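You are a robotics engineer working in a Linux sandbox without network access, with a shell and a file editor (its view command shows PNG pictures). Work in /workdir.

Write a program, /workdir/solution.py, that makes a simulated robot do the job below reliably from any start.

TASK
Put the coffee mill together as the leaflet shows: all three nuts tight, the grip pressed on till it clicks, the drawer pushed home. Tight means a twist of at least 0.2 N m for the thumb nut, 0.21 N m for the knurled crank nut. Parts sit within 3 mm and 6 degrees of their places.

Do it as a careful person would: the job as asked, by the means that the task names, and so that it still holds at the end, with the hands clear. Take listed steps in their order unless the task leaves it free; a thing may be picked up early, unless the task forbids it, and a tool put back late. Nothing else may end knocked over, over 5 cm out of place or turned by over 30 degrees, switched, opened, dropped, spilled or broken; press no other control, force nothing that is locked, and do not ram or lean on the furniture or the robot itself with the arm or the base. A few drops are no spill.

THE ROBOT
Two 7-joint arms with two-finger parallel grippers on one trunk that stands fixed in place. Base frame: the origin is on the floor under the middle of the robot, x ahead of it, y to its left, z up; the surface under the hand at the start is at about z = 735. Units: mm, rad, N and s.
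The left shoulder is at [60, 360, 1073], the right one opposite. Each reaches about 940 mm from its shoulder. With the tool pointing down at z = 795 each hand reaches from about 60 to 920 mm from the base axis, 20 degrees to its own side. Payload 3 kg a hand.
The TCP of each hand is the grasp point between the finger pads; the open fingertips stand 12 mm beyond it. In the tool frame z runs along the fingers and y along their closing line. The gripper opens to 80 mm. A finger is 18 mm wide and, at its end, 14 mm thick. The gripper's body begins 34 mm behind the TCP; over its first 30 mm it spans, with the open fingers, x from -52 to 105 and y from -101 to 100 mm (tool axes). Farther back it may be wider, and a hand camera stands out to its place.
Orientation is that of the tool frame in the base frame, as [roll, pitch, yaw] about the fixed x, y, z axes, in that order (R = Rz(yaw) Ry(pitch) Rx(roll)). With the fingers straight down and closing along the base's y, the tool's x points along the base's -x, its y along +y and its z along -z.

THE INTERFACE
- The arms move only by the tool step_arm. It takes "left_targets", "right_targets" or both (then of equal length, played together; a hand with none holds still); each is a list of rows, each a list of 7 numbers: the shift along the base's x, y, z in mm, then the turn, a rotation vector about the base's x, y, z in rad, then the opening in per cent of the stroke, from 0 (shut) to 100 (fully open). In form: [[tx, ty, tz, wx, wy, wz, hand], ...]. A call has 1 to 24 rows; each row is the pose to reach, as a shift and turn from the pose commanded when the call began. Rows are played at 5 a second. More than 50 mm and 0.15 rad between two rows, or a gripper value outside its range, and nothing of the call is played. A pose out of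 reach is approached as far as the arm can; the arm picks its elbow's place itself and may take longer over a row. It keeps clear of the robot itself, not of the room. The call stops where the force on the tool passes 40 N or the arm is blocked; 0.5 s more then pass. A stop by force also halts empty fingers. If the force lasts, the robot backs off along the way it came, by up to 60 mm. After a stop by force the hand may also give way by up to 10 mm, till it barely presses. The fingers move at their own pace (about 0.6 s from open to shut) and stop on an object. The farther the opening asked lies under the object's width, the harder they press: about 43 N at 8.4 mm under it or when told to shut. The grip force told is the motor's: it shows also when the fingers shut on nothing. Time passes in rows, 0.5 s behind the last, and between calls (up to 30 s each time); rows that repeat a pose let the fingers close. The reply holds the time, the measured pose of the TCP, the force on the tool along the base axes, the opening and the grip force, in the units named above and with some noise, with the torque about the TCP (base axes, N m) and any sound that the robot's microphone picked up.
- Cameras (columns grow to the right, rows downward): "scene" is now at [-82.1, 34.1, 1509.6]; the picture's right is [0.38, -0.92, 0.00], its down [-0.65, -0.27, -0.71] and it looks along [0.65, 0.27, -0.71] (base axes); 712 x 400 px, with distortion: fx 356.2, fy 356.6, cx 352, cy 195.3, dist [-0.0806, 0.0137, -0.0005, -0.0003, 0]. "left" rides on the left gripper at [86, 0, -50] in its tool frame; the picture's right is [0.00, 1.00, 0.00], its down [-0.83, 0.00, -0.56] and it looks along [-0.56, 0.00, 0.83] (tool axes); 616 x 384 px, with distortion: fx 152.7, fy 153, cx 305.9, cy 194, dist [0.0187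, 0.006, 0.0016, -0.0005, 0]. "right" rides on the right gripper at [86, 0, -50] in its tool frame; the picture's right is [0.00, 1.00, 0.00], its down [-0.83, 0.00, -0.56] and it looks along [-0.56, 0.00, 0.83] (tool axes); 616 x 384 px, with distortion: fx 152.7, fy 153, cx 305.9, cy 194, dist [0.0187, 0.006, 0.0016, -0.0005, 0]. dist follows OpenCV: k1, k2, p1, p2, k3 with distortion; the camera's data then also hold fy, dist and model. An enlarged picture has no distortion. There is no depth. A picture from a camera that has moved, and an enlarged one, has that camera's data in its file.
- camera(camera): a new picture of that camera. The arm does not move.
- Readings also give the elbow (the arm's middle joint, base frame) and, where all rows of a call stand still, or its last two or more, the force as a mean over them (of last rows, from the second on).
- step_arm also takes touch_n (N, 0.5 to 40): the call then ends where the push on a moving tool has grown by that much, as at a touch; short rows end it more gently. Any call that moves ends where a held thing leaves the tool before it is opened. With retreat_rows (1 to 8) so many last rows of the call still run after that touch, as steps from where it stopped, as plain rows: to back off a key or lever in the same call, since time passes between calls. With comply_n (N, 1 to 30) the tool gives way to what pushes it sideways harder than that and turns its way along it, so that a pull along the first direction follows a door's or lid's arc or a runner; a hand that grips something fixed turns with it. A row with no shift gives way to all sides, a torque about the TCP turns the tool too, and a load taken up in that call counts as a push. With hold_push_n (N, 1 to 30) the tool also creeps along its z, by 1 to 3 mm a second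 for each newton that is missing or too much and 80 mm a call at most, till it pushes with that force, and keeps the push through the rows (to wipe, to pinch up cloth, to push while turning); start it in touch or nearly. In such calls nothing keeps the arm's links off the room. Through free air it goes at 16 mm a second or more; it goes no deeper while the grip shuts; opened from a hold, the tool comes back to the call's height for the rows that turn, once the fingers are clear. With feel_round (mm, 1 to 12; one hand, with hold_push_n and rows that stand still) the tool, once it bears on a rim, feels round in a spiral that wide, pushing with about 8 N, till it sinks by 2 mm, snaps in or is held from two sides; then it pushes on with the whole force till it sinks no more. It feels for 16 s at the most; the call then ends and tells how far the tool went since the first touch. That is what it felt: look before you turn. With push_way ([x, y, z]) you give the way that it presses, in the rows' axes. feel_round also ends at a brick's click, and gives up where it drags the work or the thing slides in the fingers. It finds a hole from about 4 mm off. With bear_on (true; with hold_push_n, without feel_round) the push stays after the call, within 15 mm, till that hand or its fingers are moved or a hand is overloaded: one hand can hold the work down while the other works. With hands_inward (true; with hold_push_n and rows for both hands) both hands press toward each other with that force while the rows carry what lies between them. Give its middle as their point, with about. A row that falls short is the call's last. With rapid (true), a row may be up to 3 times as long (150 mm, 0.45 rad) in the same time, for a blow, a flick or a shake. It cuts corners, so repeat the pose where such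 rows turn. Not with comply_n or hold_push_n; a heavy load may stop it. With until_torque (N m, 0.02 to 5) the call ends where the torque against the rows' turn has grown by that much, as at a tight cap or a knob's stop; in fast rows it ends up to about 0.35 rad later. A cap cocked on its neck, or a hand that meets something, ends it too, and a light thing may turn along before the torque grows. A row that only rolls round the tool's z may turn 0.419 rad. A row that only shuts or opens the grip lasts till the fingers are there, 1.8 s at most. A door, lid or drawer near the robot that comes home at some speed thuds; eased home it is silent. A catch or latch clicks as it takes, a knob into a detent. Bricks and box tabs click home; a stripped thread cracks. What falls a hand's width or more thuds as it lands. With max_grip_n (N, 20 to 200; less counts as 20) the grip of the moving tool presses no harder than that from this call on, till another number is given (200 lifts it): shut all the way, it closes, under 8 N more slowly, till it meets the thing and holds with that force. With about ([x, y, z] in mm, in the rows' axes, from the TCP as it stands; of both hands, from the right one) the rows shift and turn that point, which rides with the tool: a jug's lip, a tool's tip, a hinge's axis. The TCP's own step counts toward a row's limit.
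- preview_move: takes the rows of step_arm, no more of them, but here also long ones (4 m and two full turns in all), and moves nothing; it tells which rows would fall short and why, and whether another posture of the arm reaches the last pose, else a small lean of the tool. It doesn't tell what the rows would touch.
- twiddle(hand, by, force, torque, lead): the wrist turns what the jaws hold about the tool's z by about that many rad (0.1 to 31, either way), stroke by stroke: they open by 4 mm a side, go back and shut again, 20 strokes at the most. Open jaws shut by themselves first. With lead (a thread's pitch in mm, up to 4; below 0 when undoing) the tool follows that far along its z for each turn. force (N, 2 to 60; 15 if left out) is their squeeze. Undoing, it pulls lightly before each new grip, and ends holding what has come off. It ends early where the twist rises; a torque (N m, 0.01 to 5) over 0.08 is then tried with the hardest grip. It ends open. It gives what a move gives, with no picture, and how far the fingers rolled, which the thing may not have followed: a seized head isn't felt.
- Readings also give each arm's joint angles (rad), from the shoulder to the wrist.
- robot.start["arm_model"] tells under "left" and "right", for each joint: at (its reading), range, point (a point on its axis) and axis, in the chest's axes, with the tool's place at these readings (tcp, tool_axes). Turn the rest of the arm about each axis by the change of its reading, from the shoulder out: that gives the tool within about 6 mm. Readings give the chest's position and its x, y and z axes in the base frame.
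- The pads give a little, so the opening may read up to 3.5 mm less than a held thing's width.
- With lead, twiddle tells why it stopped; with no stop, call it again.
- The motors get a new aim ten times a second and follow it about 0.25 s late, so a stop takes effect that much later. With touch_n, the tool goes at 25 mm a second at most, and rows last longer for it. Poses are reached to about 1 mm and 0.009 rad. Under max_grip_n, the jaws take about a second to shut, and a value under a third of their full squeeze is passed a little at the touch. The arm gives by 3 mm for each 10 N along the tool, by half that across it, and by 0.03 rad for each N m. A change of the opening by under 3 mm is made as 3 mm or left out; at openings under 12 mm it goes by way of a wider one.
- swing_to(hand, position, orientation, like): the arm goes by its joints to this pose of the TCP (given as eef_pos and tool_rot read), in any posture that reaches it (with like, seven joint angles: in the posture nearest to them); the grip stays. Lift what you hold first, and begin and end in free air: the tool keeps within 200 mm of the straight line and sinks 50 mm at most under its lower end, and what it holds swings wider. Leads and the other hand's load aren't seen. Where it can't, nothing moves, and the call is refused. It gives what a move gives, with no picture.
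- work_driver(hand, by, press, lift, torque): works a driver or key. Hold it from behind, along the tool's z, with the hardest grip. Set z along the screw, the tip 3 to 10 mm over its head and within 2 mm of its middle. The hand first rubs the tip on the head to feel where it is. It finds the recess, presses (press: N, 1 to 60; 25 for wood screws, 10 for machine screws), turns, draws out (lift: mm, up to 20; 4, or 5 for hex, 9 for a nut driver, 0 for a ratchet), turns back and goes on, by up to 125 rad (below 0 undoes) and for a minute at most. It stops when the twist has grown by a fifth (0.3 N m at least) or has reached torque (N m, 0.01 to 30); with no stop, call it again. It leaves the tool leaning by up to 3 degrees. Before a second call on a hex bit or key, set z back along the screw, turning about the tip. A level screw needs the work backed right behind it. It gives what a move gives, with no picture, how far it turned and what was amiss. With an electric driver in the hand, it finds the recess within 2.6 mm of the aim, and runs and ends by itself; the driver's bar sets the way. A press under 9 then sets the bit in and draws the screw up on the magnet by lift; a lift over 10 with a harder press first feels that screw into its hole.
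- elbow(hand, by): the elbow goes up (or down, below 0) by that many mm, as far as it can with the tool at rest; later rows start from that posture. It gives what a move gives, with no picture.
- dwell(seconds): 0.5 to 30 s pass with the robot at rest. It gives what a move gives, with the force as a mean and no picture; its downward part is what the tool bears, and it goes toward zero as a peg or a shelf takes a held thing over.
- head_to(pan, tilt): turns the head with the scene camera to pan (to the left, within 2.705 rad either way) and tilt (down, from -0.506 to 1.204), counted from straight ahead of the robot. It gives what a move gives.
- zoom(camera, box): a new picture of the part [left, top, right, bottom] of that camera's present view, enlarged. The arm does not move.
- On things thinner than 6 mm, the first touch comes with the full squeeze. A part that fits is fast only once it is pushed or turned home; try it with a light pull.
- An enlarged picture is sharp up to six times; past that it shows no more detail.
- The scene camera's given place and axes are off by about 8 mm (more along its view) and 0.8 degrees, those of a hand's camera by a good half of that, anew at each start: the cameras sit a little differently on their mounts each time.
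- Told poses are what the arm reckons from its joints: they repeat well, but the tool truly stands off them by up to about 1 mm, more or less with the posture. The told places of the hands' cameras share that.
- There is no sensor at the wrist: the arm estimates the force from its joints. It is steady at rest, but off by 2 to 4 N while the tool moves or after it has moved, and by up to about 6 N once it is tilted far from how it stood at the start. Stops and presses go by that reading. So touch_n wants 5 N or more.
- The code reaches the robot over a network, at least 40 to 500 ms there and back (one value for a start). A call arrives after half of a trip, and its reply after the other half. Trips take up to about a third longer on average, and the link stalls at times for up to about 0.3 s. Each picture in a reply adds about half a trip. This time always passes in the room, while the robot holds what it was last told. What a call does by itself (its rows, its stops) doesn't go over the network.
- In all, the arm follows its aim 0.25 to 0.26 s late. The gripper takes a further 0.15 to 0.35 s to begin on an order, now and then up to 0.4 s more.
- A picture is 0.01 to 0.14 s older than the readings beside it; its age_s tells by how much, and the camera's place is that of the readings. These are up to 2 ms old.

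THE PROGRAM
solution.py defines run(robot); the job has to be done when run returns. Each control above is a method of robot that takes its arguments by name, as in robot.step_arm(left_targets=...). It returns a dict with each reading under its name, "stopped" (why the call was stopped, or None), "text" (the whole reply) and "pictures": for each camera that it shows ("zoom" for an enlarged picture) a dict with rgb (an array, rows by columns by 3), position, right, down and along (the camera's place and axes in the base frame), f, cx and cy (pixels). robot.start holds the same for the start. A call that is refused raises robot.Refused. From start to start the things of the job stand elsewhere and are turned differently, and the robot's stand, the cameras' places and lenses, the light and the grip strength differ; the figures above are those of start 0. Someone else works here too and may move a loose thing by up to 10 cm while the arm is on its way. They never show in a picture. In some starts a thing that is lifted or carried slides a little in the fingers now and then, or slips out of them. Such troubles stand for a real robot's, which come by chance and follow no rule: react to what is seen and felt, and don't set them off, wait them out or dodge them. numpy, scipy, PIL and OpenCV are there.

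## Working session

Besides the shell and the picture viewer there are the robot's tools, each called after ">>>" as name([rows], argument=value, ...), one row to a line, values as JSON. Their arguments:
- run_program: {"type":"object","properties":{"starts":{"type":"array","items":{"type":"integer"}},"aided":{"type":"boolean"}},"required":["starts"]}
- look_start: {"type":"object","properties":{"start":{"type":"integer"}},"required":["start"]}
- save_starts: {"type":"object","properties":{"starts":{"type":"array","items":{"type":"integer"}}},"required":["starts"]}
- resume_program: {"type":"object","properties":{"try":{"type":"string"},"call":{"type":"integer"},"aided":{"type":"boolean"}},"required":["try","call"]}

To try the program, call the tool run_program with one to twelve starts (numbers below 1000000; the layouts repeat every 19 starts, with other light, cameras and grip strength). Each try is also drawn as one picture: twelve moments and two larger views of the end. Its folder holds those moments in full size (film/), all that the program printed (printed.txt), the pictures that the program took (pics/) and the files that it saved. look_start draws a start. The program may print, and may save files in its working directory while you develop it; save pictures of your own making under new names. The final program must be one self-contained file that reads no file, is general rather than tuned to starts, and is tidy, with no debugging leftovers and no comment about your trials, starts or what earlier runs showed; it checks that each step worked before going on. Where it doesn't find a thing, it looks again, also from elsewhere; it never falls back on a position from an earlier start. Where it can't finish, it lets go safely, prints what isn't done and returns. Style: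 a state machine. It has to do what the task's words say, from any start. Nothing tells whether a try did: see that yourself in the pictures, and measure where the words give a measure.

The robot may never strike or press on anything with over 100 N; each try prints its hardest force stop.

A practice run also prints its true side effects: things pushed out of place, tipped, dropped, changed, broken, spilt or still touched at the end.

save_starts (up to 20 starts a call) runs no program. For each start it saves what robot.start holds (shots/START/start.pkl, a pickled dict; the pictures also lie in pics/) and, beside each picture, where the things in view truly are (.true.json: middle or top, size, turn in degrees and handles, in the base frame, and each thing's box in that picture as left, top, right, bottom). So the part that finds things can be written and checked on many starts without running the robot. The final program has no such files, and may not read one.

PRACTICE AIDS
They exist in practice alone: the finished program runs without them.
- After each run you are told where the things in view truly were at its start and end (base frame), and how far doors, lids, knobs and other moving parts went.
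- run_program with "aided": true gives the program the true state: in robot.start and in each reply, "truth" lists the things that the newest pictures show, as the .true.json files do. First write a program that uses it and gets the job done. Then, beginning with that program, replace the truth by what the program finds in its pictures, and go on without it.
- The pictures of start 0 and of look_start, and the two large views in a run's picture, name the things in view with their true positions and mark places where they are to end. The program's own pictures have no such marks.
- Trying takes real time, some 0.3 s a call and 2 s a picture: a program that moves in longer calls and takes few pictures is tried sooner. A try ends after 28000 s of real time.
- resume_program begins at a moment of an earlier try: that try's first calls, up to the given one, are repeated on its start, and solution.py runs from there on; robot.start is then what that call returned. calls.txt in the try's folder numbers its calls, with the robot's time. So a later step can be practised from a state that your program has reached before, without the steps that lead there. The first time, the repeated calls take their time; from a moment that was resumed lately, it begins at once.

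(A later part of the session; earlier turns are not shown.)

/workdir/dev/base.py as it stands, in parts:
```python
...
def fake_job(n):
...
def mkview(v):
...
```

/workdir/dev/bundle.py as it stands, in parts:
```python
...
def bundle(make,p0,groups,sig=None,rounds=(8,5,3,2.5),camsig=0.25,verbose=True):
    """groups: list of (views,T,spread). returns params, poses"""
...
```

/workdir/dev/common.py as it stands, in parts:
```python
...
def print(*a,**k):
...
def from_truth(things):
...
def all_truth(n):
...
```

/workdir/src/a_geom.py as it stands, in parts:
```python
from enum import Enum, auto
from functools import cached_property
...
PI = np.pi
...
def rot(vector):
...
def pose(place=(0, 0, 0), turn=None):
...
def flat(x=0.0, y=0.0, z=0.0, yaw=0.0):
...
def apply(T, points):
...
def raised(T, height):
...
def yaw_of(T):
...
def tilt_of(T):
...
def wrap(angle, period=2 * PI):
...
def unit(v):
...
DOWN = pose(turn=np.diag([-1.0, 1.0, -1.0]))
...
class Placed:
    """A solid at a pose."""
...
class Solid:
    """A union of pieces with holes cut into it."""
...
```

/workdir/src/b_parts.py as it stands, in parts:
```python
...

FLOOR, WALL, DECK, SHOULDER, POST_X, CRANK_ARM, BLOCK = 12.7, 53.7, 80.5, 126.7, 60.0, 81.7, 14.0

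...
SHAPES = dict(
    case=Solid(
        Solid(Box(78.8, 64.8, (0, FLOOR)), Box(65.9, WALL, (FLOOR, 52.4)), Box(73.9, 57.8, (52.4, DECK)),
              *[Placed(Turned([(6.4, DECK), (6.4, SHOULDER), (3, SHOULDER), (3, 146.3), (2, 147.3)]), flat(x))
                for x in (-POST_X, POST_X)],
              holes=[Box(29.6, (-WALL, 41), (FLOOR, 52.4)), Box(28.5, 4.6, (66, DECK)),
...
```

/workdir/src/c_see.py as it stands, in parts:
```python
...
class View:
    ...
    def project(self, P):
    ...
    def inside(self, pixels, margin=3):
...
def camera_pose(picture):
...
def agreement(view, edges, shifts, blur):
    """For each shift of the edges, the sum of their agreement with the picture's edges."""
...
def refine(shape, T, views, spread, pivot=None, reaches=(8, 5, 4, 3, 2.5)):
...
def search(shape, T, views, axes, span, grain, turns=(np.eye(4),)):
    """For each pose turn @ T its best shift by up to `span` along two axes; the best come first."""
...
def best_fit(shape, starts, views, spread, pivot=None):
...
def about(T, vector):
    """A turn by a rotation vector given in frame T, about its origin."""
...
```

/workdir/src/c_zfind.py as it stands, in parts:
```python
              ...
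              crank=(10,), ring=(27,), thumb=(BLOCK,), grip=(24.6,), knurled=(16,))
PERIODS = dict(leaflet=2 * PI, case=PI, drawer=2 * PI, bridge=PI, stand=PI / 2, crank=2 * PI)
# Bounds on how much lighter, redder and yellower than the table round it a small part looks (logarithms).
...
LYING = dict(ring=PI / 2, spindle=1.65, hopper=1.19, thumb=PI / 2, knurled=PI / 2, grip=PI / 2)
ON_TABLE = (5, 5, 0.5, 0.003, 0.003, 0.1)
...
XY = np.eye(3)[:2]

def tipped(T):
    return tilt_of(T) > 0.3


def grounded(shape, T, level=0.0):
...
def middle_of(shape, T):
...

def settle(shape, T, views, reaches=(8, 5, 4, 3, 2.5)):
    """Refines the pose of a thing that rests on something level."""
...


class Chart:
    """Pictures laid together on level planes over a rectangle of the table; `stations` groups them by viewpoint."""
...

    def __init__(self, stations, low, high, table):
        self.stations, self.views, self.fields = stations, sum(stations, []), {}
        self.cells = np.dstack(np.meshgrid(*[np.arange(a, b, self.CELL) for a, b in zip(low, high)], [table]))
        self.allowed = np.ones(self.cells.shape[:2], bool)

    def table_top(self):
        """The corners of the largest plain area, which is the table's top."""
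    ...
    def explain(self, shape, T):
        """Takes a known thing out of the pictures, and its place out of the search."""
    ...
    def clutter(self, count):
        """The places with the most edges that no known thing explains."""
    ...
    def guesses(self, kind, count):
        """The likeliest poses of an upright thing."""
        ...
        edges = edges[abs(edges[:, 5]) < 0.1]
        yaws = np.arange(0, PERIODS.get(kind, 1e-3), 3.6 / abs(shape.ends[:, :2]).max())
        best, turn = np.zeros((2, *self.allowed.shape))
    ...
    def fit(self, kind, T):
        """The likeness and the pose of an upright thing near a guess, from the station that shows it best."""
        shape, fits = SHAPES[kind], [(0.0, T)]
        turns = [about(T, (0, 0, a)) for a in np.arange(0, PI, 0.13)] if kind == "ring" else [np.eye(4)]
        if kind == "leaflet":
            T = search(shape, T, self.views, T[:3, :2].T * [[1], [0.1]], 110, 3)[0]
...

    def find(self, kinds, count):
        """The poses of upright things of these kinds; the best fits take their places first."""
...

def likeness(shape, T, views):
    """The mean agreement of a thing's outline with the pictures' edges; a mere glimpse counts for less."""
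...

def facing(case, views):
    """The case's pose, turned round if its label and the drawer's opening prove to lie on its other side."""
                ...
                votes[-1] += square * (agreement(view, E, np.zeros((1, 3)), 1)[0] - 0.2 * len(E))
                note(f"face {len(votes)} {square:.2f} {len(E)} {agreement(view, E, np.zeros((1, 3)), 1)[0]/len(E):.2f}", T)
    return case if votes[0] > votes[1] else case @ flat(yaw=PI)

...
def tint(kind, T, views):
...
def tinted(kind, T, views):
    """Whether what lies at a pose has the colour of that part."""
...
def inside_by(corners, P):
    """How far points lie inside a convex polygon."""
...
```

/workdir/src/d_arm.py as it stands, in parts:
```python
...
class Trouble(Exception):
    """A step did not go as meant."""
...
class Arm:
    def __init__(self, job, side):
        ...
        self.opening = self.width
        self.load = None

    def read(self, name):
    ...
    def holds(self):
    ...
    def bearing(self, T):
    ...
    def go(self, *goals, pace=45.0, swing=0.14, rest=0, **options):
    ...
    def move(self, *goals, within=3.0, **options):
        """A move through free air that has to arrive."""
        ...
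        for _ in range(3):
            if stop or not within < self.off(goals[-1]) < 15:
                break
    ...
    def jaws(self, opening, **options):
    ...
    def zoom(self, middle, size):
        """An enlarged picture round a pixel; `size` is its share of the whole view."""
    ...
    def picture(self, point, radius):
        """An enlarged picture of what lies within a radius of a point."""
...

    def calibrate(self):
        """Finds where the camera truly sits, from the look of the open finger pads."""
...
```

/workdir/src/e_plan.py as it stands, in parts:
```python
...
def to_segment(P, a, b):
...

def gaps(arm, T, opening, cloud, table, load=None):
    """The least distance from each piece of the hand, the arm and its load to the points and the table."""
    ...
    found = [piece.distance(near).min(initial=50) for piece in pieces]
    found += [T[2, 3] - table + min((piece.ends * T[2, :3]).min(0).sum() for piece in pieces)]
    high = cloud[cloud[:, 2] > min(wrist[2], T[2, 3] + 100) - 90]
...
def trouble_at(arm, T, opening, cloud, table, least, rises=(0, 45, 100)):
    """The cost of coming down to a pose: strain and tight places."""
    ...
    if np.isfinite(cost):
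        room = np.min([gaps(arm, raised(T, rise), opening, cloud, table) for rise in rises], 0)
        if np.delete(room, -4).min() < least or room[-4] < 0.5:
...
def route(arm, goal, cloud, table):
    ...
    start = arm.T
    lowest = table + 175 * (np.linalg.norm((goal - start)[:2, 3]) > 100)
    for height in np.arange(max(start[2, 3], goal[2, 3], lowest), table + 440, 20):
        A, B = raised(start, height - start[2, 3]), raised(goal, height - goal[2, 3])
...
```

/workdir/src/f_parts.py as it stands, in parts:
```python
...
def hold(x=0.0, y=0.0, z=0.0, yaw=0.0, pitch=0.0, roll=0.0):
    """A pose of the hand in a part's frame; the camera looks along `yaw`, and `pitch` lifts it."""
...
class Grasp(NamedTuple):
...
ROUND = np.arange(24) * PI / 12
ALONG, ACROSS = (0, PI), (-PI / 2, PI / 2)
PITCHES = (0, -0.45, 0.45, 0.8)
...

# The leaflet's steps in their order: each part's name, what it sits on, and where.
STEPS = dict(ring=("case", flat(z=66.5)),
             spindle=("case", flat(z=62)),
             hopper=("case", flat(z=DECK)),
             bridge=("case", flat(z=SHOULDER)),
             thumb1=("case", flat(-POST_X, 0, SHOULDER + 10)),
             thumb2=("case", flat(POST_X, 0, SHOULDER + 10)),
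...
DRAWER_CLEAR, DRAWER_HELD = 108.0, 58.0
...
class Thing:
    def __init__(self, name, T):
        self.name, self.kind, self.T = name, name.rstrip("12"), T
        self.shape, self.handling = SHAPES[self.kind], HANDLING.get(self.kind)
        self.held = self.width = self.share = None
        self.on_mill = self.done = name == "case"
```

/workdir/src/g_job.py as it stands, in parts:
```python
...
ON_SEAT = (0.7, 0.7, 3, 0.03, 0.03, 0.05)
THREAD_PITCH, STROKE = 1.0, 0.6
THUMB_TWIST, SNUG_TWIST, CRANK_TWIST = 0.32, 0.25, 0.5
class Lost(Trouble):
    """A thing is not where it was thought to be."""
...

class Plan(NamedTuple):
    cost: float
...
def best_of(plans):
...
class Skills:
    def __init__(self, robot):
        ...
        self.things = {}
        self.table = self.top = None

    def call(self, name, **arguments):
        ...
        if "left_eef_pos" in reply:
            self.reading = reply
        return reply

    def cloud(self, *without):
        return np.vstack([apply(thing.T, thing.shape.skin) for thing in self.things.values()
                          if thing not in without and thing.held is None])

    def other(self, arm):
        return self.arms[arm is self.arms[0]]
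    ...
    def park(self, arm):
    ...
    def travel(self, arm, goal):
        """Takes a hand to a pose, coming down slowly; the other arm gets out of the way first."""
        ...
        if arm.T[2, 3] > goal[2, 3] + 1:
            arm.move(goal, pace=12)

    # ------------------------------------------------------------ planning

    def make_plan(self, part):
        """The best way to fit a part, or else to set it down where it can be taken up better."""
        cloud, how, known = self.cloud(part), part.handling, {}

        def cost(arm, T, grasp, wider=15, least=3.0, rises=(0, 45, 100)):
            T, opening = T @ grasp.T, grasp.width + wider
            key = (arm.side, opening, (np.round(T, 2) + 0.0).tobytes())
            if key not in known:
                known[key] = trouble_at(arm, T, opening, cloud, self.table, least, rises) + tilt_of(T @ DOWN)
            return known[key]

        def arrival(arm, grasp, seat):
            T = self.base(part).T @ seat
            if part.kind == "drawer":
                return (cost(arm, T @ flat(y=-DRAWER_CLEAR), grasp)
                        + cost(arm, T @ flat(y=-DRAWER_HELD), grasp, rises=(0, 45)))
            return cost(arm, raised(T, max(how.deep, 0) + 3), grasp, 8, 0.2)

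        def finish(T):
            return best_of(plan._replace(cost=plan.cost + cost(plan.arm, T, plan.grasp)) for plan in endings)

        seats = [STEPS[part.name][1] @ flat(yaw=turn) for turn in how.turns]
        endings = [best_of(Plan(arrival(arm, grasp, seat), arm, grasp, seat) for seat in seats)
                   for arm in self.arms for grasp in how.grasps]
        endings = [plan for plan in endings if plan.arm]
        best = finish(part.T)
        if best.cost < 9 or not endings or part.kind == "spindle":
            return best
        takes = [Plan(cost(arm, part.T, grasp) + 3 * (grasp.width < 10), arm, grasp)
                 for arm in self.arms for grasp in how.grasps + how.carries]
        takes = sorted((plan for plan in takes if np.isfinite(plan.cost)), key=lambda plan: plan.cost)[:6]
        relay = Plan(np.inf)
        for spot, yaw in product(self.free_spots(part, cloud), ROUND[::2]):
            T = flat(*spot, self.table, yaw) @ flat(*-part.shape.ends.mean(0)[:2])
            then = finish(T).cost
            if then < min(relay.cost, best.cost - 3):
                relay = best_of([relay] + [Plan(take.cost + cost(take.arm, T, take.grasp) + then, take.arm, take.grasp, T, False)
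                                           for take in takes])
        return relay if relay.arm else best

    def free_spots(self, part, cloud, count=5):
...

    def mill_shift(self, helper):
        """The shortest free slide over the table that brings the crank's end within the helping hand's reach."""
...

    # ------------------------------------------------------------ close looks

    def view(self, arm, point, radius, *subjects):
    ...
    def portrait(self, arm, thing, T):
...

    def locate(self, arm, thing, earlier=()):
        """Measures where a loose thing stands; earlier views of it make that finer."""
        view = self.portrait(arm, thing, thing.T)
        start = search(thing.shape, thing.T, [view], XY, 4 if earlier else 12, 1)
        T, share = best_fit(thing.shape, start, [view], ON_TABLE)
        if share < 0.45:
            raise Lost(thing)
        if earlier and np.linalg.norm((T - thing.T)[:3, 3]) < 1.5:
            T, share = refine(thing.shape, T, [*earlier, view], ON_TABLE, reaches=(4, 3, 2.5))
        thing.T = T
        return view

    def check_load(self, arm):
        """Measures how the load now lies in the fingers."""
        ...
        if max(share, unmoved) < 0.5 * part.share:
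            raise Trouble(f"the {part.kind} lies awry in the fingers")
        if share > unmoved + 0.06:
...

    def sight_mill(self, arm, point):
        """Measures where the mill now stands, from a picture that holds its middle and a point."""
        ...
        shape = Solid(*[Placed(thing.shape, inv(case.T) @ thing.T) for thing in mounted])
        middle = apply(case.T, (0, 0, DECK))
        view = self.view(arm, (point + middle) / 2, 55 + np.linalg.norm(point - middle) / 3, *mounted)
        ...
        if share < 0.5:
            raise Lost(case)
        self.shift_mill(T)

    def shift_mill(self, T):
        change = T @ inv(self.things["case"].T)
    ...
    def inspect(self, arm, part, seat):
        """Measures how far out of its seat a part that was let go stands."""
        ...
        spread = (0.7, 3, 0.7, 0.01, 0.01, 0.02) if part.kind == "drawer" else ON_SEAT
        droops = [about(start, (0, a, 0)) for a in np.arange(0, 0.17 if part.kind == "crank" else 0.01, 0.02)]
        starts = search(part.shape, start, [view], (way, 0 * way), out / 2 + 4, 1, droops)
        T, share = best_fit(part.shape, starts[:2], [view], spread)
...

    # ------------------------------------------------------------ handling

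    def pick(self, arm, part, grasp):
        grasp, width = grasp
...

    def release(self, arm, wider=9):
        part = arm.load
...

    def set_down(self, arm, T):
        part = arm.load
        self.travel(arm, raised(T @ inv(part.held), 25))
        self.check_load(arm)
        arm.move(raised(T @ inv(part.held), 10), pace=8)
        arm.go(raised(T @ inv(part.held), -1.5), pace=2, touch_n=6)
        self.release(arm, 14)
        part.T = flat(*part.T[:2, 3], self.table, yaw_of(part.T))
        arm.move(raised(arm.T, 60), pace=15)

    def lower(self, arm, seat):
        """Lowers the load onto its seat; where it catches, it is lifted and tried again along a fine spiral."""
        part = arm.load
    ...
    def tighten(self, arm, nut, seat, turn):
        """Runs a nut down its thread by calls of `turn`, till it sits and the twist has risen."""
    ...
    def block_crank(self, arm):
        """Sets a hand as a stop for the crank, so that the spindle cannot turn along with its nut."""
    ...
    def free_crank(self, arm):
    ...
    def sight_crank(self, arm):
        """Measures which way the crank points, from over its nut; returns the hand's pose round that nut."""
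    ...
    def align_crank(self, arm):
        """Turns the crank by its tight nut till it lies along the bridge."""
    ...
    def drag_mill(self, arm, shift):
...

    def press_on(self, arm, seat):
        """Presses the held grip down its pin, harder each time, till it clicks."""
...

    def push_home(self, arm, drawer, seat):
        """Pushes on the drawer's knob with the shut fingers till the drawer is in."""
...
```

```bash
cd /workdir && python3 - <<'EOF'
p='/workdir/src/a_geom.py'; s=open(p).read()
s=s.replace("from enum import Enum, auto","from contextlib import suppress\nfrom enum import Enum, auto")
open(p,'w').write(s)

p='/workdir/src/c_zfind.py'; s=open(p).read()
s=s.replace('''                note(f"face {len(votes)} {square:.2f} {len(E)} {agreement(view, E, np.zeros((1, 3)), 1)[0]/len(E):.2f}", T)
''','')
s=s.replace('''def facing(case, views):''','''def resting_poses(kind):
    """The ways in which a part may rest, with its middle over the origin."""
    shape, turns = SHAPES[kind], [np.eye(3)]
    if kind in LYING:
        rolls = PI / 2 + np.linspace(-0.7, 0.7, 5) if kind == "ring" else [0]
        turns += [rot((0, LYING[kind], 0)) @ rot((0, 0, roll)) for roll in rolls] + [rot((PI, 0, 0))] * (kind != "spindle")
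    poses = [grounded(shape, pose(turn=turn) @ pose(-shape.ends.mean(0))) for turn in turns]
    return [flat(z=BLOCK)] + poses[1:] if kind == "spindle" else poses


def recognise(kind, spot, views, span, grain):
    """The likeness and the pose of a part that rests near a spot in whatever way."""
    shape, fits = SHAPES[kind], []
    views = [view for view in views if view.inside(view.project(spot), -20)]
    for rest in resting_poses(kind) if views else ():
        period = 2 * PI if abs(rest[2, 2]) < 0.9 else PERIODS.get(kind, 1e-3)
        step = min(1.5 * grain / abs(apply(rest, shape.skin)[:, :2]).max(), 0.2)
        turns = [about(flat(*spot), (0, 0, yaw)) for yaw in np.arange(0, period, step)]
        for start in search(shape, flat(*spot) @ rest, views, XY, span, grain, turns)[:2]:
            T = settle(shape, start, views)[0]
            fits.append((likeness(shape, T, views) * tinted(kind, T, views), T))
            note(f"recognise {kind} {fits[-1][0]:.2f} {likeness(shape, T, views):.2f} {tint(kind, T, views)} lean {np.degrees(tilt_of(T)):.0f}", T)
    return max(fits, key=lambda fit: fit[0], default=(0, None))


def facing(case, views):''')
s=s.replace('''PERIODS = dict(leaflet=2 * PI, case=PI, drawer=2 * PI, bridge=PI, stand=PI / 2, crank=2 * PI)''',
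'''PERIODS = dict(leaflet=2 * PI, case=PI, drawer=2 * PI, bridge=PI, stand=PI / 2, crank=2 * PI, ring=PI, spindle=PI / 2)''')
s=s.replace('''        turns = [about(T, (0, 0, a)) for a in np.arange(0, PI, 0.13)] if kind == "ring" else [np.eye(4)]
        if kind == "leaflet":''','''        turns = spins(kind, T)
        if kind == "leaflet":''')
s=s.replace('''def settle(shape''','''def spins(kind, T):
    """The turns to try for a part whose round body does not show its heading."""
    return [about(T, (0, 0, a)) for a in np.arange(0, PERIODS[kind] if kind in ("ring", "spindle") else 0.01, 0.1)]


def settle(shape''')
open(p,'w').write(s)

p='/workdir/src/f_parts.py'; s=open(p).read()
s=s.replace('''# The leaflet's steps''','''# Where along its axis a round part that has tipped over is gripped, and its width there.
WAISTS = dict(ring=(29, 42), spindle=(68, 11.5), hopper=(4, 58), thumb=(16, 26.3), knurled=(16, 29.2), grip=(24, 31))

# The leaflet's steps''')
s=s.replace('''        self.on_mill = self.done = name == "case"''','''        self.on_mill = self.done = name == "case"
        self.sighted = False

    @property
    def middle(self):
        return middle_of(self.shape, self.T)

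    @property
    def cloud(self):
        return apply(self.T, self.shape.skin)

    def turning_grasps(self, table):
        """Grasps of a tipped part about whose level closing line the hand can turn it up."""
        height, width = WAISTS[self.kind]
        point, axis = np.maximum(apply(self.T, (0, 0, height)), (-np.inf, -np.inf, table + 17)), self.T[:3, 2]
        yaws = ROUND[::2] if axis[2] < -0.7 else np.arctan2(axis[1], axis[0]) + np.array(ALONG)
        return [Grasp(inv(self.T) @ hold(*point, yaw, pitch), width) for yaw, pitch in product(yaws, PITCHES)]''')
open(p,'w').write(s)

p='/workdir/src/g_job.py'; s=open(p).read()
def cut(a,b,new):
    global s
    i=s.index(a); j=s.index(b,i); s=s[:i]+new+s[j:]
s=s.replace('''THREAD_PITCH, STROKE''','''TABLE = 734.5
THREAD_PITCH, STROKE''')
s=s.replace("self.table = self.top = None","self.top, self.missing, self.snapped = None, [], False").replace("self.table","TABLE")
s=s.replace('''            self.reading = reply
        return reply''','''            self.reading = reply
            self.snapped |= "snap" in reply["text"] or "click" in reply["text"]
        return reply''')
cut("    def cloud(self","    def other(",'''    def standing(self, *without):
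        """The things whose places are known."""
        return [thing for thing in self.things.values()
                if thing not in without and (thing.on_mill or thing not in self.missing)]

    def cloud(self, *without):
        return np.vstack([thing.cloud for thing in self.standing(*without) if thing.held is None])

''')
s=s.replace('''            arm.move(goal, pace=12)

    # ------------------------------------------------------------ planning''','''            arm.move(goal, pace=12, touch_n=15)

    # ------------------------------------------------------------ planning''')
cut("    def make_plan(","    def mill_shift(",'''    def make_plan(self, part):
        """The best way to fit a part, or else to set it down so that it can be taken up better."""
        cloud, how, known = self.cloud(part), part.handling, {}

        def cost(arm, T, grasp, wider=15, least=3.0, rises=(0, 45, 100)):
            T, opening = T @ grasp.T, grasp.width + wider
            key = (arm.side, opening, (np.round(T, 2) + 0.0).tobytes())
            if key not in known:
                known[key] = trouble_at(arm, T, opening, cloud, least, rises) + tilt_of(T @ DOWN)
            return known[key]

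        def seatings(arm, grasp):
            for turn in ROUND if tipped(part.T) else how.turns:
                seat = STEPS[part.name][1] @ flat(yaw=turn)
                T = self.base(part).T @ seat
                if part.kind == "drawer":
                    yield Plan(cost(arm, T @ flat(y=-DRAWER_CLEAR), grasp)
                               + cost(arm, T @ flat(y=-DRAWER_HELD), grasp, rises=(0, 45)), arm, grasp, seat)
                else:
                    yield Plan(cost(arm, raised(T, max(how.deep, 0) + 3), grasp, 8, 0.2), arm, grasp, seat)

        def rightings(arm, grasp):
            """Ways to set a tipped part down so that it falls upright, or from its head onto its side."""
            for pitch in PITCHES:
                T = grounded(part.shape, hold(pitch=pitch) @ inv(grasp.T), TABLE)
                T = raised(T, max(0, TABLE + 17 - (T @ grasp.T)[2, 3]))
                miss = abs(tilt_of(T) - LYING[part.kind] * (part.T[2, 2] < -0.7))
                for spot, yaw in product(spots[:3], ROUND[::2]) if miss < 0.4 else ():
                    goal = flat(*spot, 0, yaw) @ T
                    yield Plan(cost(arm, goal, grasp) + 5 * miss, arm, grasp, goal, False)

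        def finish(T):
            return best_of(plan._replace(cost=plan.cost + cost(plan.arm, T, plan.grasp)) for plan in endings)

        spots = list(self.free_spots(part, cloud))
        grasps, carries, ways = how.grasps, how.carries, seatings
        if tipped(part.T):
            carries = []
            if part.kind != "hopper" or part.T[2, 2] < -0.7:
                grasps, ways = part.turning_grasps(), seatings if part.kind == "spindle" else rightings
        endings = [plan for plan in (best_of(ways(arm, grasp)) for arm in self.arms for grasp in grasps) if plan.arm]
        best = finish(part.T)
        if best.cost < 9 or not endings or part.kind == "spindle" and not tipped(part.T):
            return best
        takes = [Plan(cost(arm, part.T, grasp) + 3 * (grasp.width < 10), arm, grasp) for arm in self.arms for grasp in grasps + carries]
        takes = sorted((plan for plan in takes if np.isfinite(plan.cost)), key=lambda plan: plan.cost)[:6]
        relay = Plan(np.inf)
        for spot, yaw in product(spots, ROUND[::2]):
            T = flat(*spot, 0, yaw) @ part.set_on_table(tipped(part.T))
            then = finish(T).cost
            if then < min(relay.cost, best.cost - 3):
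                relay = best_of([relay] + [Plan(take.cost + cost(take.arm, T, take.grasp) + then, take.arm, take.grasp, T, False)
                                           for take in takes])
        return relay if relay.arm else best

    def free_spots(self, part, cloud, count=5):
        """Roomy places on the table that lie handy for both arms."""
        (x0, y0), (x1, y1) = self.top.min(0), self.top.max(0)
        spots = np.stack(np.meshgrid(np.arange(x0, x1, 15), np.arange(y0, y1, 15)), -1).reshape(-1, 2)
        radius = np.linalg.norm((part.cloud - part.middle)[:, :2], axis=1).max()
        room = cKDTree(cloud[:, :2]).query(spots)[0] - radius
        tall = cKDTree(cloud[cloud[:, 2] > TABLE + 40, :2]).query(spots)[0]
        edge = inside_by(self.top, spots) - radius
        far = np.max([np.linalg.norm(spots - arm.shoulder[:2], axis=1) for arm in self.arms], 0)
        score = np.minimum(room, 50) + np.minimum(tall, 130) / 2 + np.minimum(edge, 70) - np.maximum(far, 690) / 3
        score[(room < 15) | (edge < 15)] = -np.inf
        while count and np.isfinite(score.max()):
            spot, count = spots[score.argmax()], count - 1
            score[np.linalg.norm(spots - spot, axis=1) < 80] = -np.inf
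            yield spot

    def way_down(self, arm):
        """A plan to put the load out of the hand: the spindle into its block, any other part onto the table."""
        part, cloud = arm.load, self.cloud()
        if part.kind == "spindle":
            places = [raised(self.things["block"].T, BLOCK)]
        else:
            places = [flat(*spot) @ part.set_on_table(tipped(part.T)) for spot in self.free_spots(part, cloud)]
        goals = [about(flat(*middle_of(part.shape, T)), (0, 0, yaw)) @ T for T in places for yaw in ROUND[::2]]
        return best_of(Plan(trouble_at(arm, raised(T, 3) @ inv(part.held), arm.width + 14, cloud, 3), arm, goal=T, direct=False)
                       for T in goals)

    def vantage(self, arms, point, far, earlier=()):
        """Brings a hand's camera to look at a point from that far, by choice not from where it looked earlier."""
        cloud, plans = self.cloud(), []
        for arm, yaw, pitch in product(arms, ROUND[::2], (0, 0.35)):
            T = hold(*point, yaw, pitch) @ flat(-far / 7, 0, -far)
            eye = (T @ arm.mount)[:3, 3]
            hidden = to_segment(cloud, eye, point + 30 * unit(eye - point)).min() < 15
            stale = sum(max(0, 1 - np.linalg.norm(eye - view.T[:3, 3]) / 250) for view in earlier)
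            way = np.linalg.norm((T - arm.T)[:3, 3]) / 400
            plans.append(Plan(trouble_at(arm, T, 80, cloud, 10, (0, 30)) + 4 * hidden + 6 * stale + pitch + way, arm, goal=T))
        _, arm, _, T, _ = best_of(plans)
        if arm:
            arm.opening = arm.opening if arm.load else 80
            self.travel(arm, T)
        return arm

''')
s=s.replace("cloud, TABLE, 3, (0,))","cloud, 3, (0,))").replace("cloud, TABLE, 3), arm","cloud, 3), arm").replace("self.cloud(), TABLE)","self.cloud())")
s=s.replace('''    # ------------------------------------------------------------ close looks
''','''    # ------------------------------------------------------------ looking over the table

    def survey(self, ahead, aside):
        """Finds the table's top and what stands on it, from three stations high over it."""
        camera = camera_pose(self.robot.start["pictures"]["scene"])
        middle = camera[1, 3] + camera[1, 2] * (TABLE - camera[2, 3]) / camera[2, 2]
        main, other = self.arms if middle > 0 else self.arms[::-1]
        stations, wides = [], []
        for arm, offset in ((other, -310), (main, 390), (main, 40)):
            arm.move(raised(arm.T, max(0, TABLE + 350 - arm.T[2, 3])),
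                     flat(ahead, middle + main.sign * (offset + aside), TABLE + 350) @ DOWN, rest=1)
            arm.calibrated = arm.calibrated or arm.calibrate()
            stations.append(arm.overlook())
            wides.append([arm.zoom(arm.lens.centre + (0, 50), 0.55)])
            if arm is other:
                arm.move(raised(arm.T, arm.rest[2, 3] - arm.T[2, 3]), arm.rest)
        chart = Chart(stations, (330, middle - 700), (960, middle + 700))
        wide = Chart(wides, (500, middle - 700), (1010, middle + 800))
        self.top = chart.table_top()
        chart.allowed = inside_by(self.top, chart.cells) > 8
        found = {kind: facing(T, chart.views) for kind, T in chart.find(["case"], 2)}
        if not found:
            raise Trouble("the case is not to be seen")
        wide.explain(SHAPES["case"], found["case"])
        found.update(wide.find(["leaflet"], 5))
        if "leaflet" not in found:
            raise Trouble("the leaflet is not to be seen")
        chart.explain(SHAPES["leaflet"], found["leaflet"])
        found.update(chart.find(["drawer", "hopper", "bridge", "stand", "crank", "ring"], 3))
        found.update(chart.find(["thumb1", "thumb2", "grip", "knurled"], 5))
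        if "stand" in found:
            found.update(block=found["stand"], spindle=raised(found["stand"], BLOCK))
        self.things = {name: Thing(name, found.get(name, found["case"])) for name in ("case", "leaflet", "block", *STEPS)}
        self.missing = [self.things[name] for name in STEPS if name not in found]

    def seek(self, thing):
        """Looks for a thing, first round its last place and then all over the table; tells whether it was found."""
        arms, earlier = [arm for arm in self.arms if arm.load] or self.arms, []
        (x0, y0), (x1, y1) = self.top.min(0), self.top.max(0)
        spots = [thing.middle[:2]] * 3 + [self.things["case"].T[:2, 3]] * 2
        for spot in spots + [(0.6 * x0 + 0.4 * x1, y) for y in np.linspace(y0 + 120, y1 - 120, 5)]:
            arm = self.vantage(arms, np.r_[spot, TABLE], 320, earlier)
            if arm:
                views = arm.overlook()
                earlier.append(views[0])
                if self.spot_mill(views) if thing.kind == "case" else self.spot_part(arms, thing, views, np.array(spot)):
                    return True
        return False

    def spot_mill(self, views):
        case, shape = self.things["case"], self.mill()[0]
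        starts = search(shape, case.T, views, XY, 120, 3, [about(case.T, (0, 0, a * 0.05)) for a in range(-6, 7)])
        T, share = best_fit(shape, starts[:2], views, ON_TABLE)
        if share > 0.55:
            self.shift_mill(T)
        return share > 0.55

    def spot_part(self, arms, part, views, around):
        """Tries what no known thing explains in these views as the part, and takes a close look at the best fits."""
        chart = Chart([views], around - 260, around + 260)
        chart.allowed = inside_by(self.top, chart.cells) > 12
        for thing in self.standing(*[self.things["block"]] * (part.kind == "spindle")):
            chart.explain(thing.shape, thing.T)
        reach = np.linalg.norm(np.ptp(part.shape.ends, axis=0)) / 2
        fits = [recognise(part.kind, spot, views, 12 + reach / 3, 2.5) for spot in chart.clutter(6)]
        for score, T in sorted(fits, key=lambda fit: -fit[0])[:2]:
            point = T is not None and middle_of(part.shape, T)
            arm = score > 0.35 and self.vantage(arms, point, 70 + reach)
            if arm:
                score, T = recognise(part.kind, np.r_[point[:2], TABLE], [self.view(arm, point, reach + 22, part)], 14, 1)
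                if score > 0.45:
                    part.T, part.sighted = T, True
                    if part.kind == "spindle" and not tipped(T):
                        self.things["block"].T = raised(T, -BLOCK)
                    return True
        return False

    # ------------------------------------------------------------ close looks
''')
s=s.replace('''for thing in self.things.values()
                        if thing not in subjects and np.linalg.norm(thing.T[:2, 3] - point[:2]) < 220]''','''for thing in self.standing(*subjects) if np.linalg.norm(thing.T[:2, 3] - point[:2]) < 220]''')
cut("    def locate(","    def check_load(",'''    def locate(self, arm, thing, earlier=()):
        """Measures where a loose thing stands; earlier views of it make that finer."""
        view, shape = self.portrait(arm, thing, thing.T), thing.shape
        turns = spins(thing.kind, thing.T)[:1 if thing.sighted else None]
        T, share = settle(shape, search(shape, thing.T, [view], XY, 4 if earlier else 14, 1, turns)[0], [view])
        if share < 0.45 or not thing.sighted and not tinted(thing.kind, T, [view]):
            raise Lost(thing)
        if earlier and np.linalg.norm((T - thing.T)[:3, 3]) < 1.5:
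            T, share = settle(shape, T, [*earlier, view], (4, 3, 2.5))
        thing.T, thing.sighted = T, True
        return view

''')
cut("    def sight_mill(","        middle = apply(case.T, (0, 0, DECK))",'''    def mill(self):
        """The shape of the case with the parts that stand still on it, and these things."""
        mounted = [thing for thing in self.things.values() if thing.on_mill and thing.kind not in ("crank", "grip")]
        return Solid(*[Placed(thing.shape, inv(self.things["case"].T) @ thing.T) for thing in mounted]), mounted

    def sight_mill(self, arm, point):
        """Measures where the mill now stands, from a picture that holds its middle and a point."""
        case, (shape, mounted) = self.things["case"], self.mill()
''')
s=s.replace('''            raise Lost(case)
        self.shift_mill(T)
''','''            raise Lost(case)
        self.shift_mill(T)
        case.sighted = True
''')
s=s.replace('''        droops = [about(start, (0, a, 0)) for a in np.arange(0, 0.17 if part.kind == "crank" else 0.01, 0.02)]
        starts = search(part.shape, start, [view], (way, 0 * way), out / 2 + 4, 1, droops)''','''        droops = [about(start, (0, a, 0)) for a in np.arange(0, 0.19 if part.kind == "crank" else 0.01, 0.02)]
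        turns = spins(part.kind, start) if part.kind == "spindle" else droops
        starts = search(part.shape, start, [view], (way, 0 * way), out / 2 + 4, 1, turns)''')
cut("    def pick(","    def release(",'''    def hover(self, part, grasp, extra=0):
        """The hand's pose over a grasp, with the fingertips just clear of the part."""
        T = part.T @ grasp.T
        return raised(T, part.cloud[:, 2].max() + 18 - T[2, 3] + extra)

    def approach(self, arm, part, grasp):
        """Looks closely at a part and what the hand will pass; returns the view and how far any of them was off."""
        arm.opening = grasp.width + 15
        self.travel(arm, self.hover(part, grasp, 60))
        near = [thing for thing in self.standing(part, self.things["leaflet"]) if not thing.sighted and not thing.held
                and np.delete(gaps(arm, part.T @ grasp.T, arm.opening, thing.cloud), -4).min() < 14]
        before = [thing.cloud for thing in (part, *near)]
        view = self.locate(arm, part)
        for thing in near:
            with suppress(Lost):
                self.locate(arm, thing)
        return view, max(abs(thing.cloud - cloud).max() for thing, cloud in zip((part, *near), before))

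    def pick(self, arm, part, grasp, earlier):
        arm.move(self.hover(part, grasp), pace=15)
        self.locate(arm, part, [earlier])
        if arm.go(part.T @ grasp.T, pace=5, touch_n=9):
            raise Lost(part, "is not free to be taken")
        arm.jaws(0)
        if abs(arm.width - grasp.width) > 2.5:
            raise Lost(part, "is not between the fingers")
        part.held, part.width, part.share, arm.load = inv(arm.T) @ part.T, arm.width, 0.85, part
        if part.kind != "hopper":
            view = self.portrait(arm, part, part.T)
            T, share = refine(part.shape, part.T, [view], (1, 1, 0.15, 0.01, 0.01, 0.05), pose(part.T[:3, 3]))
            part.held, part.share = inv(arm.T) @ T, max(share, 0.6)
        arm.move(raised(arm.T, 30), pace=10)
        self.check_load(arm)

''')
cut("    def set_down(","    def lower(",'''    def set_down(self, arm, T):
        part = arm.load
        self.travel(arm, raised(T @ inv(part.held), 25))
        with suppress(Awry):
            self.check_load(arm)
        arm.move(raised(T @ inv(part.held), 10), pace=8)
        arm.go(raised(T @ inv(part.held), -1.5), pace=2, touch_n=6)
        self.release(arm, 14)
        part.T = T
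        arm.move(raised(arm.T, 60), pace=15)

''')
s=s.replace('''raise Trouble(f"the {part.kind} lies awry in the fingers")''','''raise Awry(f"the {part.kind} lies awry in the fingers")''')
s=s.replace('''class Plan(NamedTuple):''','''class Awry(Trouble):
    """A held part has shifted so far that its pose is not known."""


class Plan(NamedTuple):''')
cut("    def press_on(","    def push_home(",'''    def press_on(self, arm, grip, seat, grasp):
        """Takes hold of the grip on its pin and presses it down, harder each time, till it clicks."""
        arm.opening = grasp.width + 12
        self.travel(arm, raised(self.base(grip).T @ seat @ grasp.T, 40))
        left = self.inspect(arm, grip, seat)
        goal = self.base(grip).T @ seat @ grasp.T
        if arm.go(raised(goal, max(left, 0)), pace=5, touch_n=9):
            raise Trouble("the hand does not get round the grip")
        arm.jaws(0)
        for push in (13, 20, 27):
            arm.go(raised(goal, -16), pace=1.2, touch_n=push)
            note(f"pressed {push} {arm.force} {self.snapped}", inv(goal) @ arm.T)
            if self.snapped:
                break
        arm.jaws(grasp.width + 12)
        arm.move(raised(arm.T, 40), pace=12)
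        if not self.snapped:
            raise Trouble("the grip does not click")

''')
s=s.replace("not thing.sighted and not thing.held","not thing.sighted")
open(p,'w').write(s)

p='/workdir/src/f_parts.py'; s=open(p).read()
s=s.replace("def turning_grasps(self, table):","def turning_grasps(self):").replace("table + 17","TABLE + 17")
s=s.replace('''    def turning_grasps(''','''    def set_on_table(self, tilted):
        """The thing's pose with its middle over the origin, at the table's height."""
        turn = pose(turn=self.T[:3, :3] if tilted else None)
        return grounded(self.shape, turn @ pose(-self.shape.ends.mean(0)), TABLE)

    def turning_grasps(''')
open(p,'w').write(s)

p='/workdir/src/g_job.py'; s=open(p).read(); s=s.replace("TABLE = 734.5\n",""); open(p,'w').write(s)
p='/workdir/src/b_parts.py'; s=open(p).read(); s=s.replace("FLOOR, WALL, DECK, SHOULDER","TABLE = 734.5\nFLOOR, WALL, DECK, SHOULDER",1); open(p,'w').write(s)
p='/workdir/src/e_plan.py'; s=open(p).read()
s=s.replace("cloud, table, ","cloud, ").replace("cloud, table)","cloud)").replace("- table +","- TABLE +").replace("= table + 175","= TABLE + 175").replace("table + 440","TABLE + 440")
open(p,'w').write(s)
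p='/workdir/src/c_zfind.py'; s=open(p).read()
s=s.replace("low, high, table):","low, high):").replace("[table]))","[TABLE]))")
cut("    def find(self","def likeness(",'''    def find(self, names, count):
        """The names and poses of upright things; the best fits take their places first."""
        names, found = list(names), []
        fits = [(*self.fit(kind, T), kind) for kind in dict.fromkeys(map(kind_of, names)) for T in self.guesses(kind, count)]
        for score, T, kind in sorted(fits, key=lambda fit: -fit[0]):
            name = next((name for name in names if kind_of(name) == kind), None)
            free = self.allowed.flat[np.linalg.norm(self.cells - middle_of(SHAPES[kind], T), axis=2).argmin()]
            if name and free and score > (0.33 if kind == "leaflet" else 0.5):
                note(f"find {kind} {score:.2f} True", T)
                names.remove(name)
                found.append((name, T))
                self.explain(SHAPES[kind], T)
        return found


''')
s=s.replace('''def tipped(T):''','''def kind_of(name):
    return name.rstrip("12")


def tipped(T):''')
s=s.replace('''        yaws = np.arange(0, PERIODS.get(kind, 1e-3), 3.6''','''        yaws = np.arange(0, 1e-3 if kind == "ring" else PERIODS.get(kind, 1e-3), 3.6''')
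open(p,'w').write(s)
p='/workdir/src/f_parts.py'; s=open(p).read(); s=s.replace('name.rstrip("12")','kind_of(name)'); open(p,'w').write(s)
p='/workdir/src/d_arm.py'; s=open(p).read()
s=s.replace("        self.load = None\n","        self.load, self.calibrated = None, False\n")
s=s.replace('''    def calibrate(self):''','''    def overlook(self):
        """Four enlarged pictures that together cover the table under the hand."""
        return [self.zoom(self.lens.centre + (right, down), 0.29) for down in (-87, 0) for right in (-82, 82)]

    def calibrate(self):''')
s=s.replace("not within < self.off(goals[-1]) < 15","not within < self.off(goals[-1]) < 25")
open(p,'w').write(s)
EOF
cat > src/h_states.py <<'EOF'


# ---------------------------------------------------------------- the state machine

class State(Enum):
    SURVEY = auto()     # look over the table and find every thing
    CHOOSE = auto()     # take the leaflet's next step and plan it
    FETCH = auto()      # look at the part closely and pick it up
    RELAY = auto()      # set it down so that it can be taken up better
    FIT = auto()        # bring it onto its seat
    FASTEN = auto()     # tighten it, press it on or push it home
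    CHECK = auto()      # see that it sits
    SLIDE = auto()      # slide the mill to where both hands reach it
    ALIGN = auto()      # turn the crank to where the leaflet shows it
    RECOVER = auto()    # get clear after something went wrong
    SEARCH = auto()     # look for a thing that is missing
    FINISH = auto()     # let go and park the arms


class Job(Skills):
    MOST_SETBACKS, MOST_STATES = 14, 250

    def __init__(self, robot):
        super().__init__(robot)
        self.part, self.plan, self.setbacks = None, Plan(np.inf), 0
        self.unfinished = State.SURVEY      # the state to take up again after a setback

    def run(self):
        state = State.SURVEY
        for _ in range(self.MOST_STATES):
            try:
                state = getattr(self, "on_" + state.name.lower())()
            except Trouble as trouble:
                print(f"{state.name.lower()}: {trouble}")
                if isinstance(trouble, Lost):
                    self.miss(trouble.thing)
                self.setbacks += 1
                state = State.RECOVER if self.setbacks < self.MOST_SETBACKS else State.FINISH
            if state is State.FINISH:
                break
        self.on_finish()

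    def miss(self, thing):
        if thing not in self.missing:
            self.missing.append(thing)

    def on_survey(self):
        self.survey(*((480, 0), (540, 60), (430, -60))[self.setbacks % 3])
        self.unfinished = None
        return State.CHOOSE

    def on_choose(self):
        if self.missing:
            return State.SEARCH
        if self.unfinished:
            return self.unfinished
        self.part = next((self.things[name] for name in STEPS if not self.things[name].done), None)
        if self.part is None:
            return State.FINISH
        self.plan = self.make_plan(self.part)
        if self.plan.arm is None:
            raise Lost(self.part, "is out of reach")
        return State.FETCH

    def on_fetch(self):
        _, arm, grasp, _, direct = self.plan
        view, off = self.approach(arm, self.part, grasp)
        if off > 4:
            return State.CHOOSE
        self.pick(arm, self.part, grasp, view)
        return State.FIT if direct else State.RELAY

    def on_relay(self):
        self.unfinished = None
        self.set_down(self.plan.arm, self.plan.goal)
        if tilt_of(self.part.T) > 0.01:
            self.miss(self.part)
        return State.CHOOSE

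    def on_fit(self):
        arm, kind = self.plan.arm, self.part.kind
        (self.slide_in if kind == "drawer" else self.lower)(arm, self.plan.goal)
        self.release(arm, 20 if kind == "drawer" else 9)
        self.unfinished = State.FASTEN if kind in ("thumb", "knurled", "grip", "drawer") else State.CHECK
        over_posts = TABLE + 185 - arm.T[2, 3] if kind in ("ring", "spindle") else 0
        arm.move(raised(arm.T, max(45 if kind == "drawer" else 30, over_posts)), pace=12)
        return State.CHOOSE

    def on_fasten(self):
        (_, arm, grasp, seat, _), part = self.plan, self.part
        if part.kind == "drawer":
            self.push_home(arm, part, seat)
        elif part.kind == "grip":
            self.snapped = False
            self.press_on(arm, part, seat, grasp)
        elif part.kind == "thumb":
            self.tighten(arm, part, seat @ flat(yaw=yaw_of(grasp.T @ DOWN)), self.twiddle)
        else:
            helper, spindle = self.other(arm), self.base(part)
            self.sight_crank(arm)
            self.block_crank(helper)
            seat = STEPS[part.name][1] @ flat(yaw=helper.bearing(spindle.T) + PI - yaw_of(spindle.T))
            self.tighten(arm, part, seat, self.ratchet)
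        return State.CHECK

    def on_check(self):
        part, base = self.part, self.base(self.part)
        out, lean = (4, 0.2) if part.kind == "crank" else (2.6, 0.09)
        if self.inspect(self.plan.arm, part, self.plan.goal) > out or tilt_of(part.T) > lean:
            self.unfinished = State.FASTEN if self.unfinished is State.FASTEN else None
            raise Trouble(f"the {part.kind} does not sit")
        turn = wrap(yaw_of(inv(base.T) @ part.T), PI / 2 if part.kind == "spindle" else 2 * PI)
        part.T = base.T @ STEPS[part.name][1] @ flat(yaw=turn)
        part.on_mill = part.done = True
        self.unfinished = dict(thumb2=State.SLIDE, knurled=State.ALIGN, grip=State.ALIGN).get(part.name)
        return State.CHOOSE

    def on_slide(self):
        shift = self.mill_shift(self.other(self.plan.arm))
        if shift.any():
            self.drag_mill(self.plan.arm, shift)
        else:
            self.unfinished = None
        return State.CHOOSE

    def on_align(self):
        self.free_crank(self.other(self.plan.arm))
        self.align_crank(self.plan.arm)
        self.unfinished = None
        return State.CHOOSE

    def on_recover(self):
        for arm in self.arms:
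            if arm.load and not arm.holds():
                arm.load.T = arm.T @ arm.load.held
                self.miss(arm.load)
                arm.load.held = arm.load = self.unfinished = None
        if self.plan.arm:
            self.get_clear(self.plan.arm)
            if self.plan.arm.load:
                self.unfinished = State.FIT if self.plan.direct else State.RELAY
                if self.part.kind != "spindle" and not self.missing and self.way_down(self.plan.arm).arm:
                    self.plan, self.unfinished = self.way_down(self.plan.arm), State.RELAY
        return State.CHOOSE

    def on_search(self):
        thing = self.missing[0]
        seated = thing is self.part and self.unfinished in (State.FASTEN, State.CHECK)
        if not (seated and self.look_again(self.plan.arm, thing, self.plan.goal)):
            if seated:
                self.unfinished = None
            if not self.seek(thing):
                print(f"search: the {thing.kind} is not to be found")
                return State.FINISH
        self.missing.remove(thing)
        return State.CHOOSE

    def on_finish(self):
        for arm in sorted(self.arms, key=lambda arm: arm is not self.plan.arm) if self.things else ():
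            with suppress(Trouble):
                self.get_clear(arm)
                if arm.load and arm.holds() and self.way_down(arm).arm:
                    self.set_down(arm, self.way_down(arm).goal)
            with suppress(Trouble):
                self.park(arm)
        undone = [name for name in STEPS if name not in self.things or not self.things[name].done]
        undone += ["laying the crank along the bridge"] * (self.unfinished is State.ALIGN)
        print("Not done: " + ", ".join(undone) if undone else "The mill is put together.")


def run(robot):
    Job(robot).run()
EOF
python3 - <<'EOF'
p='/workdir/src/g_job.py'; s=open(p).read()
s=s.replace('''    # ------------------------------------------------------------ handling
''','''    def look_again(self, arm, part, seat):
        """Looks from other sides for a part that was not seen in its seat; tells whether it is there."""
        earlier = [arm.picture(part.middle, 50)]
        for _ in range(2):
            with suppress(Lost):
                if self.vantage([arm], part.middle, 110, earlier):
                    earlier.append(arm.picture(part.middle, 50))
                    self.inspect(arm, part, seat)
                    return True
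        return False

    # ------------------------------------------------------------ handling

    def get_clear(self, arm):
        """Lifts a hand from whatever it was doing; a drawer is first drawn out of the case."""
        part, case = arm.load, self.things["case"]
        if arm.off(arm.rest) > 30:
            if not part:
                arm.jaws(min(max(arm.opening, arm.width + 10), 80))
            elif part.kind == "drawer":
                x, y, z = (inv(case.T @ STEPS["drawer"][1]) @ arm.T @ part.held)[:3, 3]
                if abs(x) < 15 and z < 15 and -100 < y < 0:
                    arm.go(flat(*(-100 - y) * case.T[:2, 1]) @ arm.T, pace=5)
            arm.go(raised(arm.T, max(0, TABLE + 230 - arm.T[2, 3])), pace=12)
        self.free_crank(self.other(arm))
''')
open(p,'w').write(s)
EOF
grep -n "table" src/*.py | grep -v '"""' | grep -v "#" | head; cat > dev/t_find.py <<'EOF'
exec(open('/workdir/dev/bundle.py').read())
import glob
LOG=[]
def note(tag,T): LOG.append((tag,T))
def load(n):
    mid,views,back,cal=pickle.load(open(glob.glob(f'/workdir/runs/0[12][90]_start{n}/survey.pkl')[0],'rb'))
    vs=[mkview(v) for v in views]
    return mid,[vs[k:k+4] for k in (0,4,8)],[[mkview(v)] for v in back]
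def offline_survey(n):
    mid,st,back=load(n); j=fake_job(n); st=iter(st); back=iter(back)
    for a in j.arms: a.move=lambda *a,**k:None; a.calibrated=True; a.overlook=lambda:next(st); a.zoom=lambda *a:next(back)[0]
    j.survey(480,0); return j
if __name__=='__main__':
  for n in map(int,sys.argv[1:]):
    LOG.clear(); t0=time.time(); j=offline_survey(n); tr=from_truth(all_truth(n))
    s=f'{n} '+' '.join(t.split()[1][:2]+t.split()[2][2:] for t,_ in LOG)+f' missing {[t.name for t in j.missing]} |'
    for k,t in j.things.items():
        if k=='leaflet': s+=f' le({t.T[0,3]:.0f},{t.T[1,3]:.0f},{np.degrees(yaw_of(t.T)):.0f})'; continue
        d,o=min(((np.linalg.norm(o.T[:2,3]-t.T[:2,3]),o) for o in tr.values() if o.kind==t.kind),key=lambda x:x[0])
        e=abs(np.degrees(wrap(yaw_of(t.T)-yaw_of(o.T),2*PI if k=='case' else PERIODS.get(k,1e-3))))
        if d>5 or e>4: s+=f' {k} d{d:.0f} e{e:.0f}'
    pickle.dump(({k:t.T for k,t in j.things.items()},j.top),open(f'/workdir/dev/got{n}.pkl','wb'))
    print(s,f'{time.time()-t0:.0f}s',flush=True)
EOF
(python3 dev/t_find.py 0 1 2 3 4 5 6 7 8 9 > /tmp/a.txt 2>&1 &) ; timeout 570 python3 dev/t_find.py 10 11 12 13 14 15 16 17 18; sleep 5; cat /tmp/a.txt
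```

```text
src/c_zfind.py:55:    def table_top(self):
src/f_parts.py:86:    def set_on_table(self, tilted):
src/g_job.py:129:            T = flat(*spot, 0, yaw) @ part.set_on_table(tipped(part.T))
src/g_job.py:158:            places = [flat(*spot) @ part.set_on_table(tipped(part.T)) for spot in self.free_spots(part, cloud)]
src/g_job.py:223:        self.top = chart.table_top()
10 ca60 le43 br83 dr74 ho73 ri66 st60 cr60 gr79 kn79 th76 th73 missing [] | le(892,529,-99) hopper d9 e0 thumb1 d5 e0 37s
11 ca72 le48 ho79 dr78 br75 cr70 ri69 st68 kn79 th76 gr74 th71 missing [] | le(844,559,-81) 34s
12 ca70 le53 br90 ho82 st73 dr71 ri68 cr60 kn84 th81 th78 gr72 missing [] | le(810,545,-97) 32s
13 ca64 le50 ho89 br77 ri74 dr73 st68 cr68 th85 kn81 th80 gr75 missing [] | le(724,831,-97) 34s
14 ca71 le51 br85 ho84 cr71 ri69 dr67 st64 kn80 gr76 th71 th63 missing [] | le(836,637,-91) 32s
15 ca69 le50 ho89 br77 dr76 ri72 st70 cr59 kn86 gr80 th77 th75 missing [] | le(787,526,-93) 34s
16 ca65 le58 ho90 br88 ri79 st69 cr68 dr66 kn80 th80 th76 gr76 missing [] | le(688,792,-85) knurled d10 e0 35s
17 ca66 le53 br91 ho86 ri71 dr67 cr66 st62 th82 th81 kn79 gr65 missing [] | case d2 e179 le(862,-281,-95) crank d6 e0 grip d5 e0 31s
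18 ca70 le54 br89 ho84 ri81 dr79 st77 cr69 th84 kn79 gr74 th70 missing [] | le(812,655,-95) 34s
0 ca70 le50 ho84 br83 dr73 ri68 st65 cr62 kn85 th80 th77 gr69 missing [] | le(734,727,-81) 36s
1 ca69 le54 ho91 ri80 br80 dr73 cr72 st66 gr82 kn79 th77 th76 missing [] | le(755,665,-81) 34s
2 ca68 le53 ho85 br75 dr71 cr69 ri67 st61 gr82 kn77 th74 th73 missing [] | le(734,680,-97) knurled d6 e0 33s
3 ca67 le55 br89 ho86 dr79 ri69 st68 cr64 kn84 th79 th78 gr69 missing [] | le(786,686,-93) 34s
4 ca68 le49 ho90 br90 ri74 st69 cr67 dr65 th81 gr78 kn76 th75 missing [] | le(870,554,-85) 34s
5 ca69 le47 br89 ho87 ri78 dr70 st67 cr64 th77 kn77 th75 gr69 missing [] | le(836,581,-93) 32s
6 ca66 le49 br89 ho89 st71 ri71 cr69 dr64 kn83 th77 th77 gr74 missing [] | le(806,673,-91) 32s
7 ca69 le51 ho85 br79 ri70 cr70 dr66 st60 kn77 th75 th75 gr62 missing [] | le(749,717,-90) 32s
8 ca73 le58 br85 ho83 dr79 ri72 st65 cr63 th76 gr76 kn75 th69 missing [] | le(832,639,-90) 31s
```

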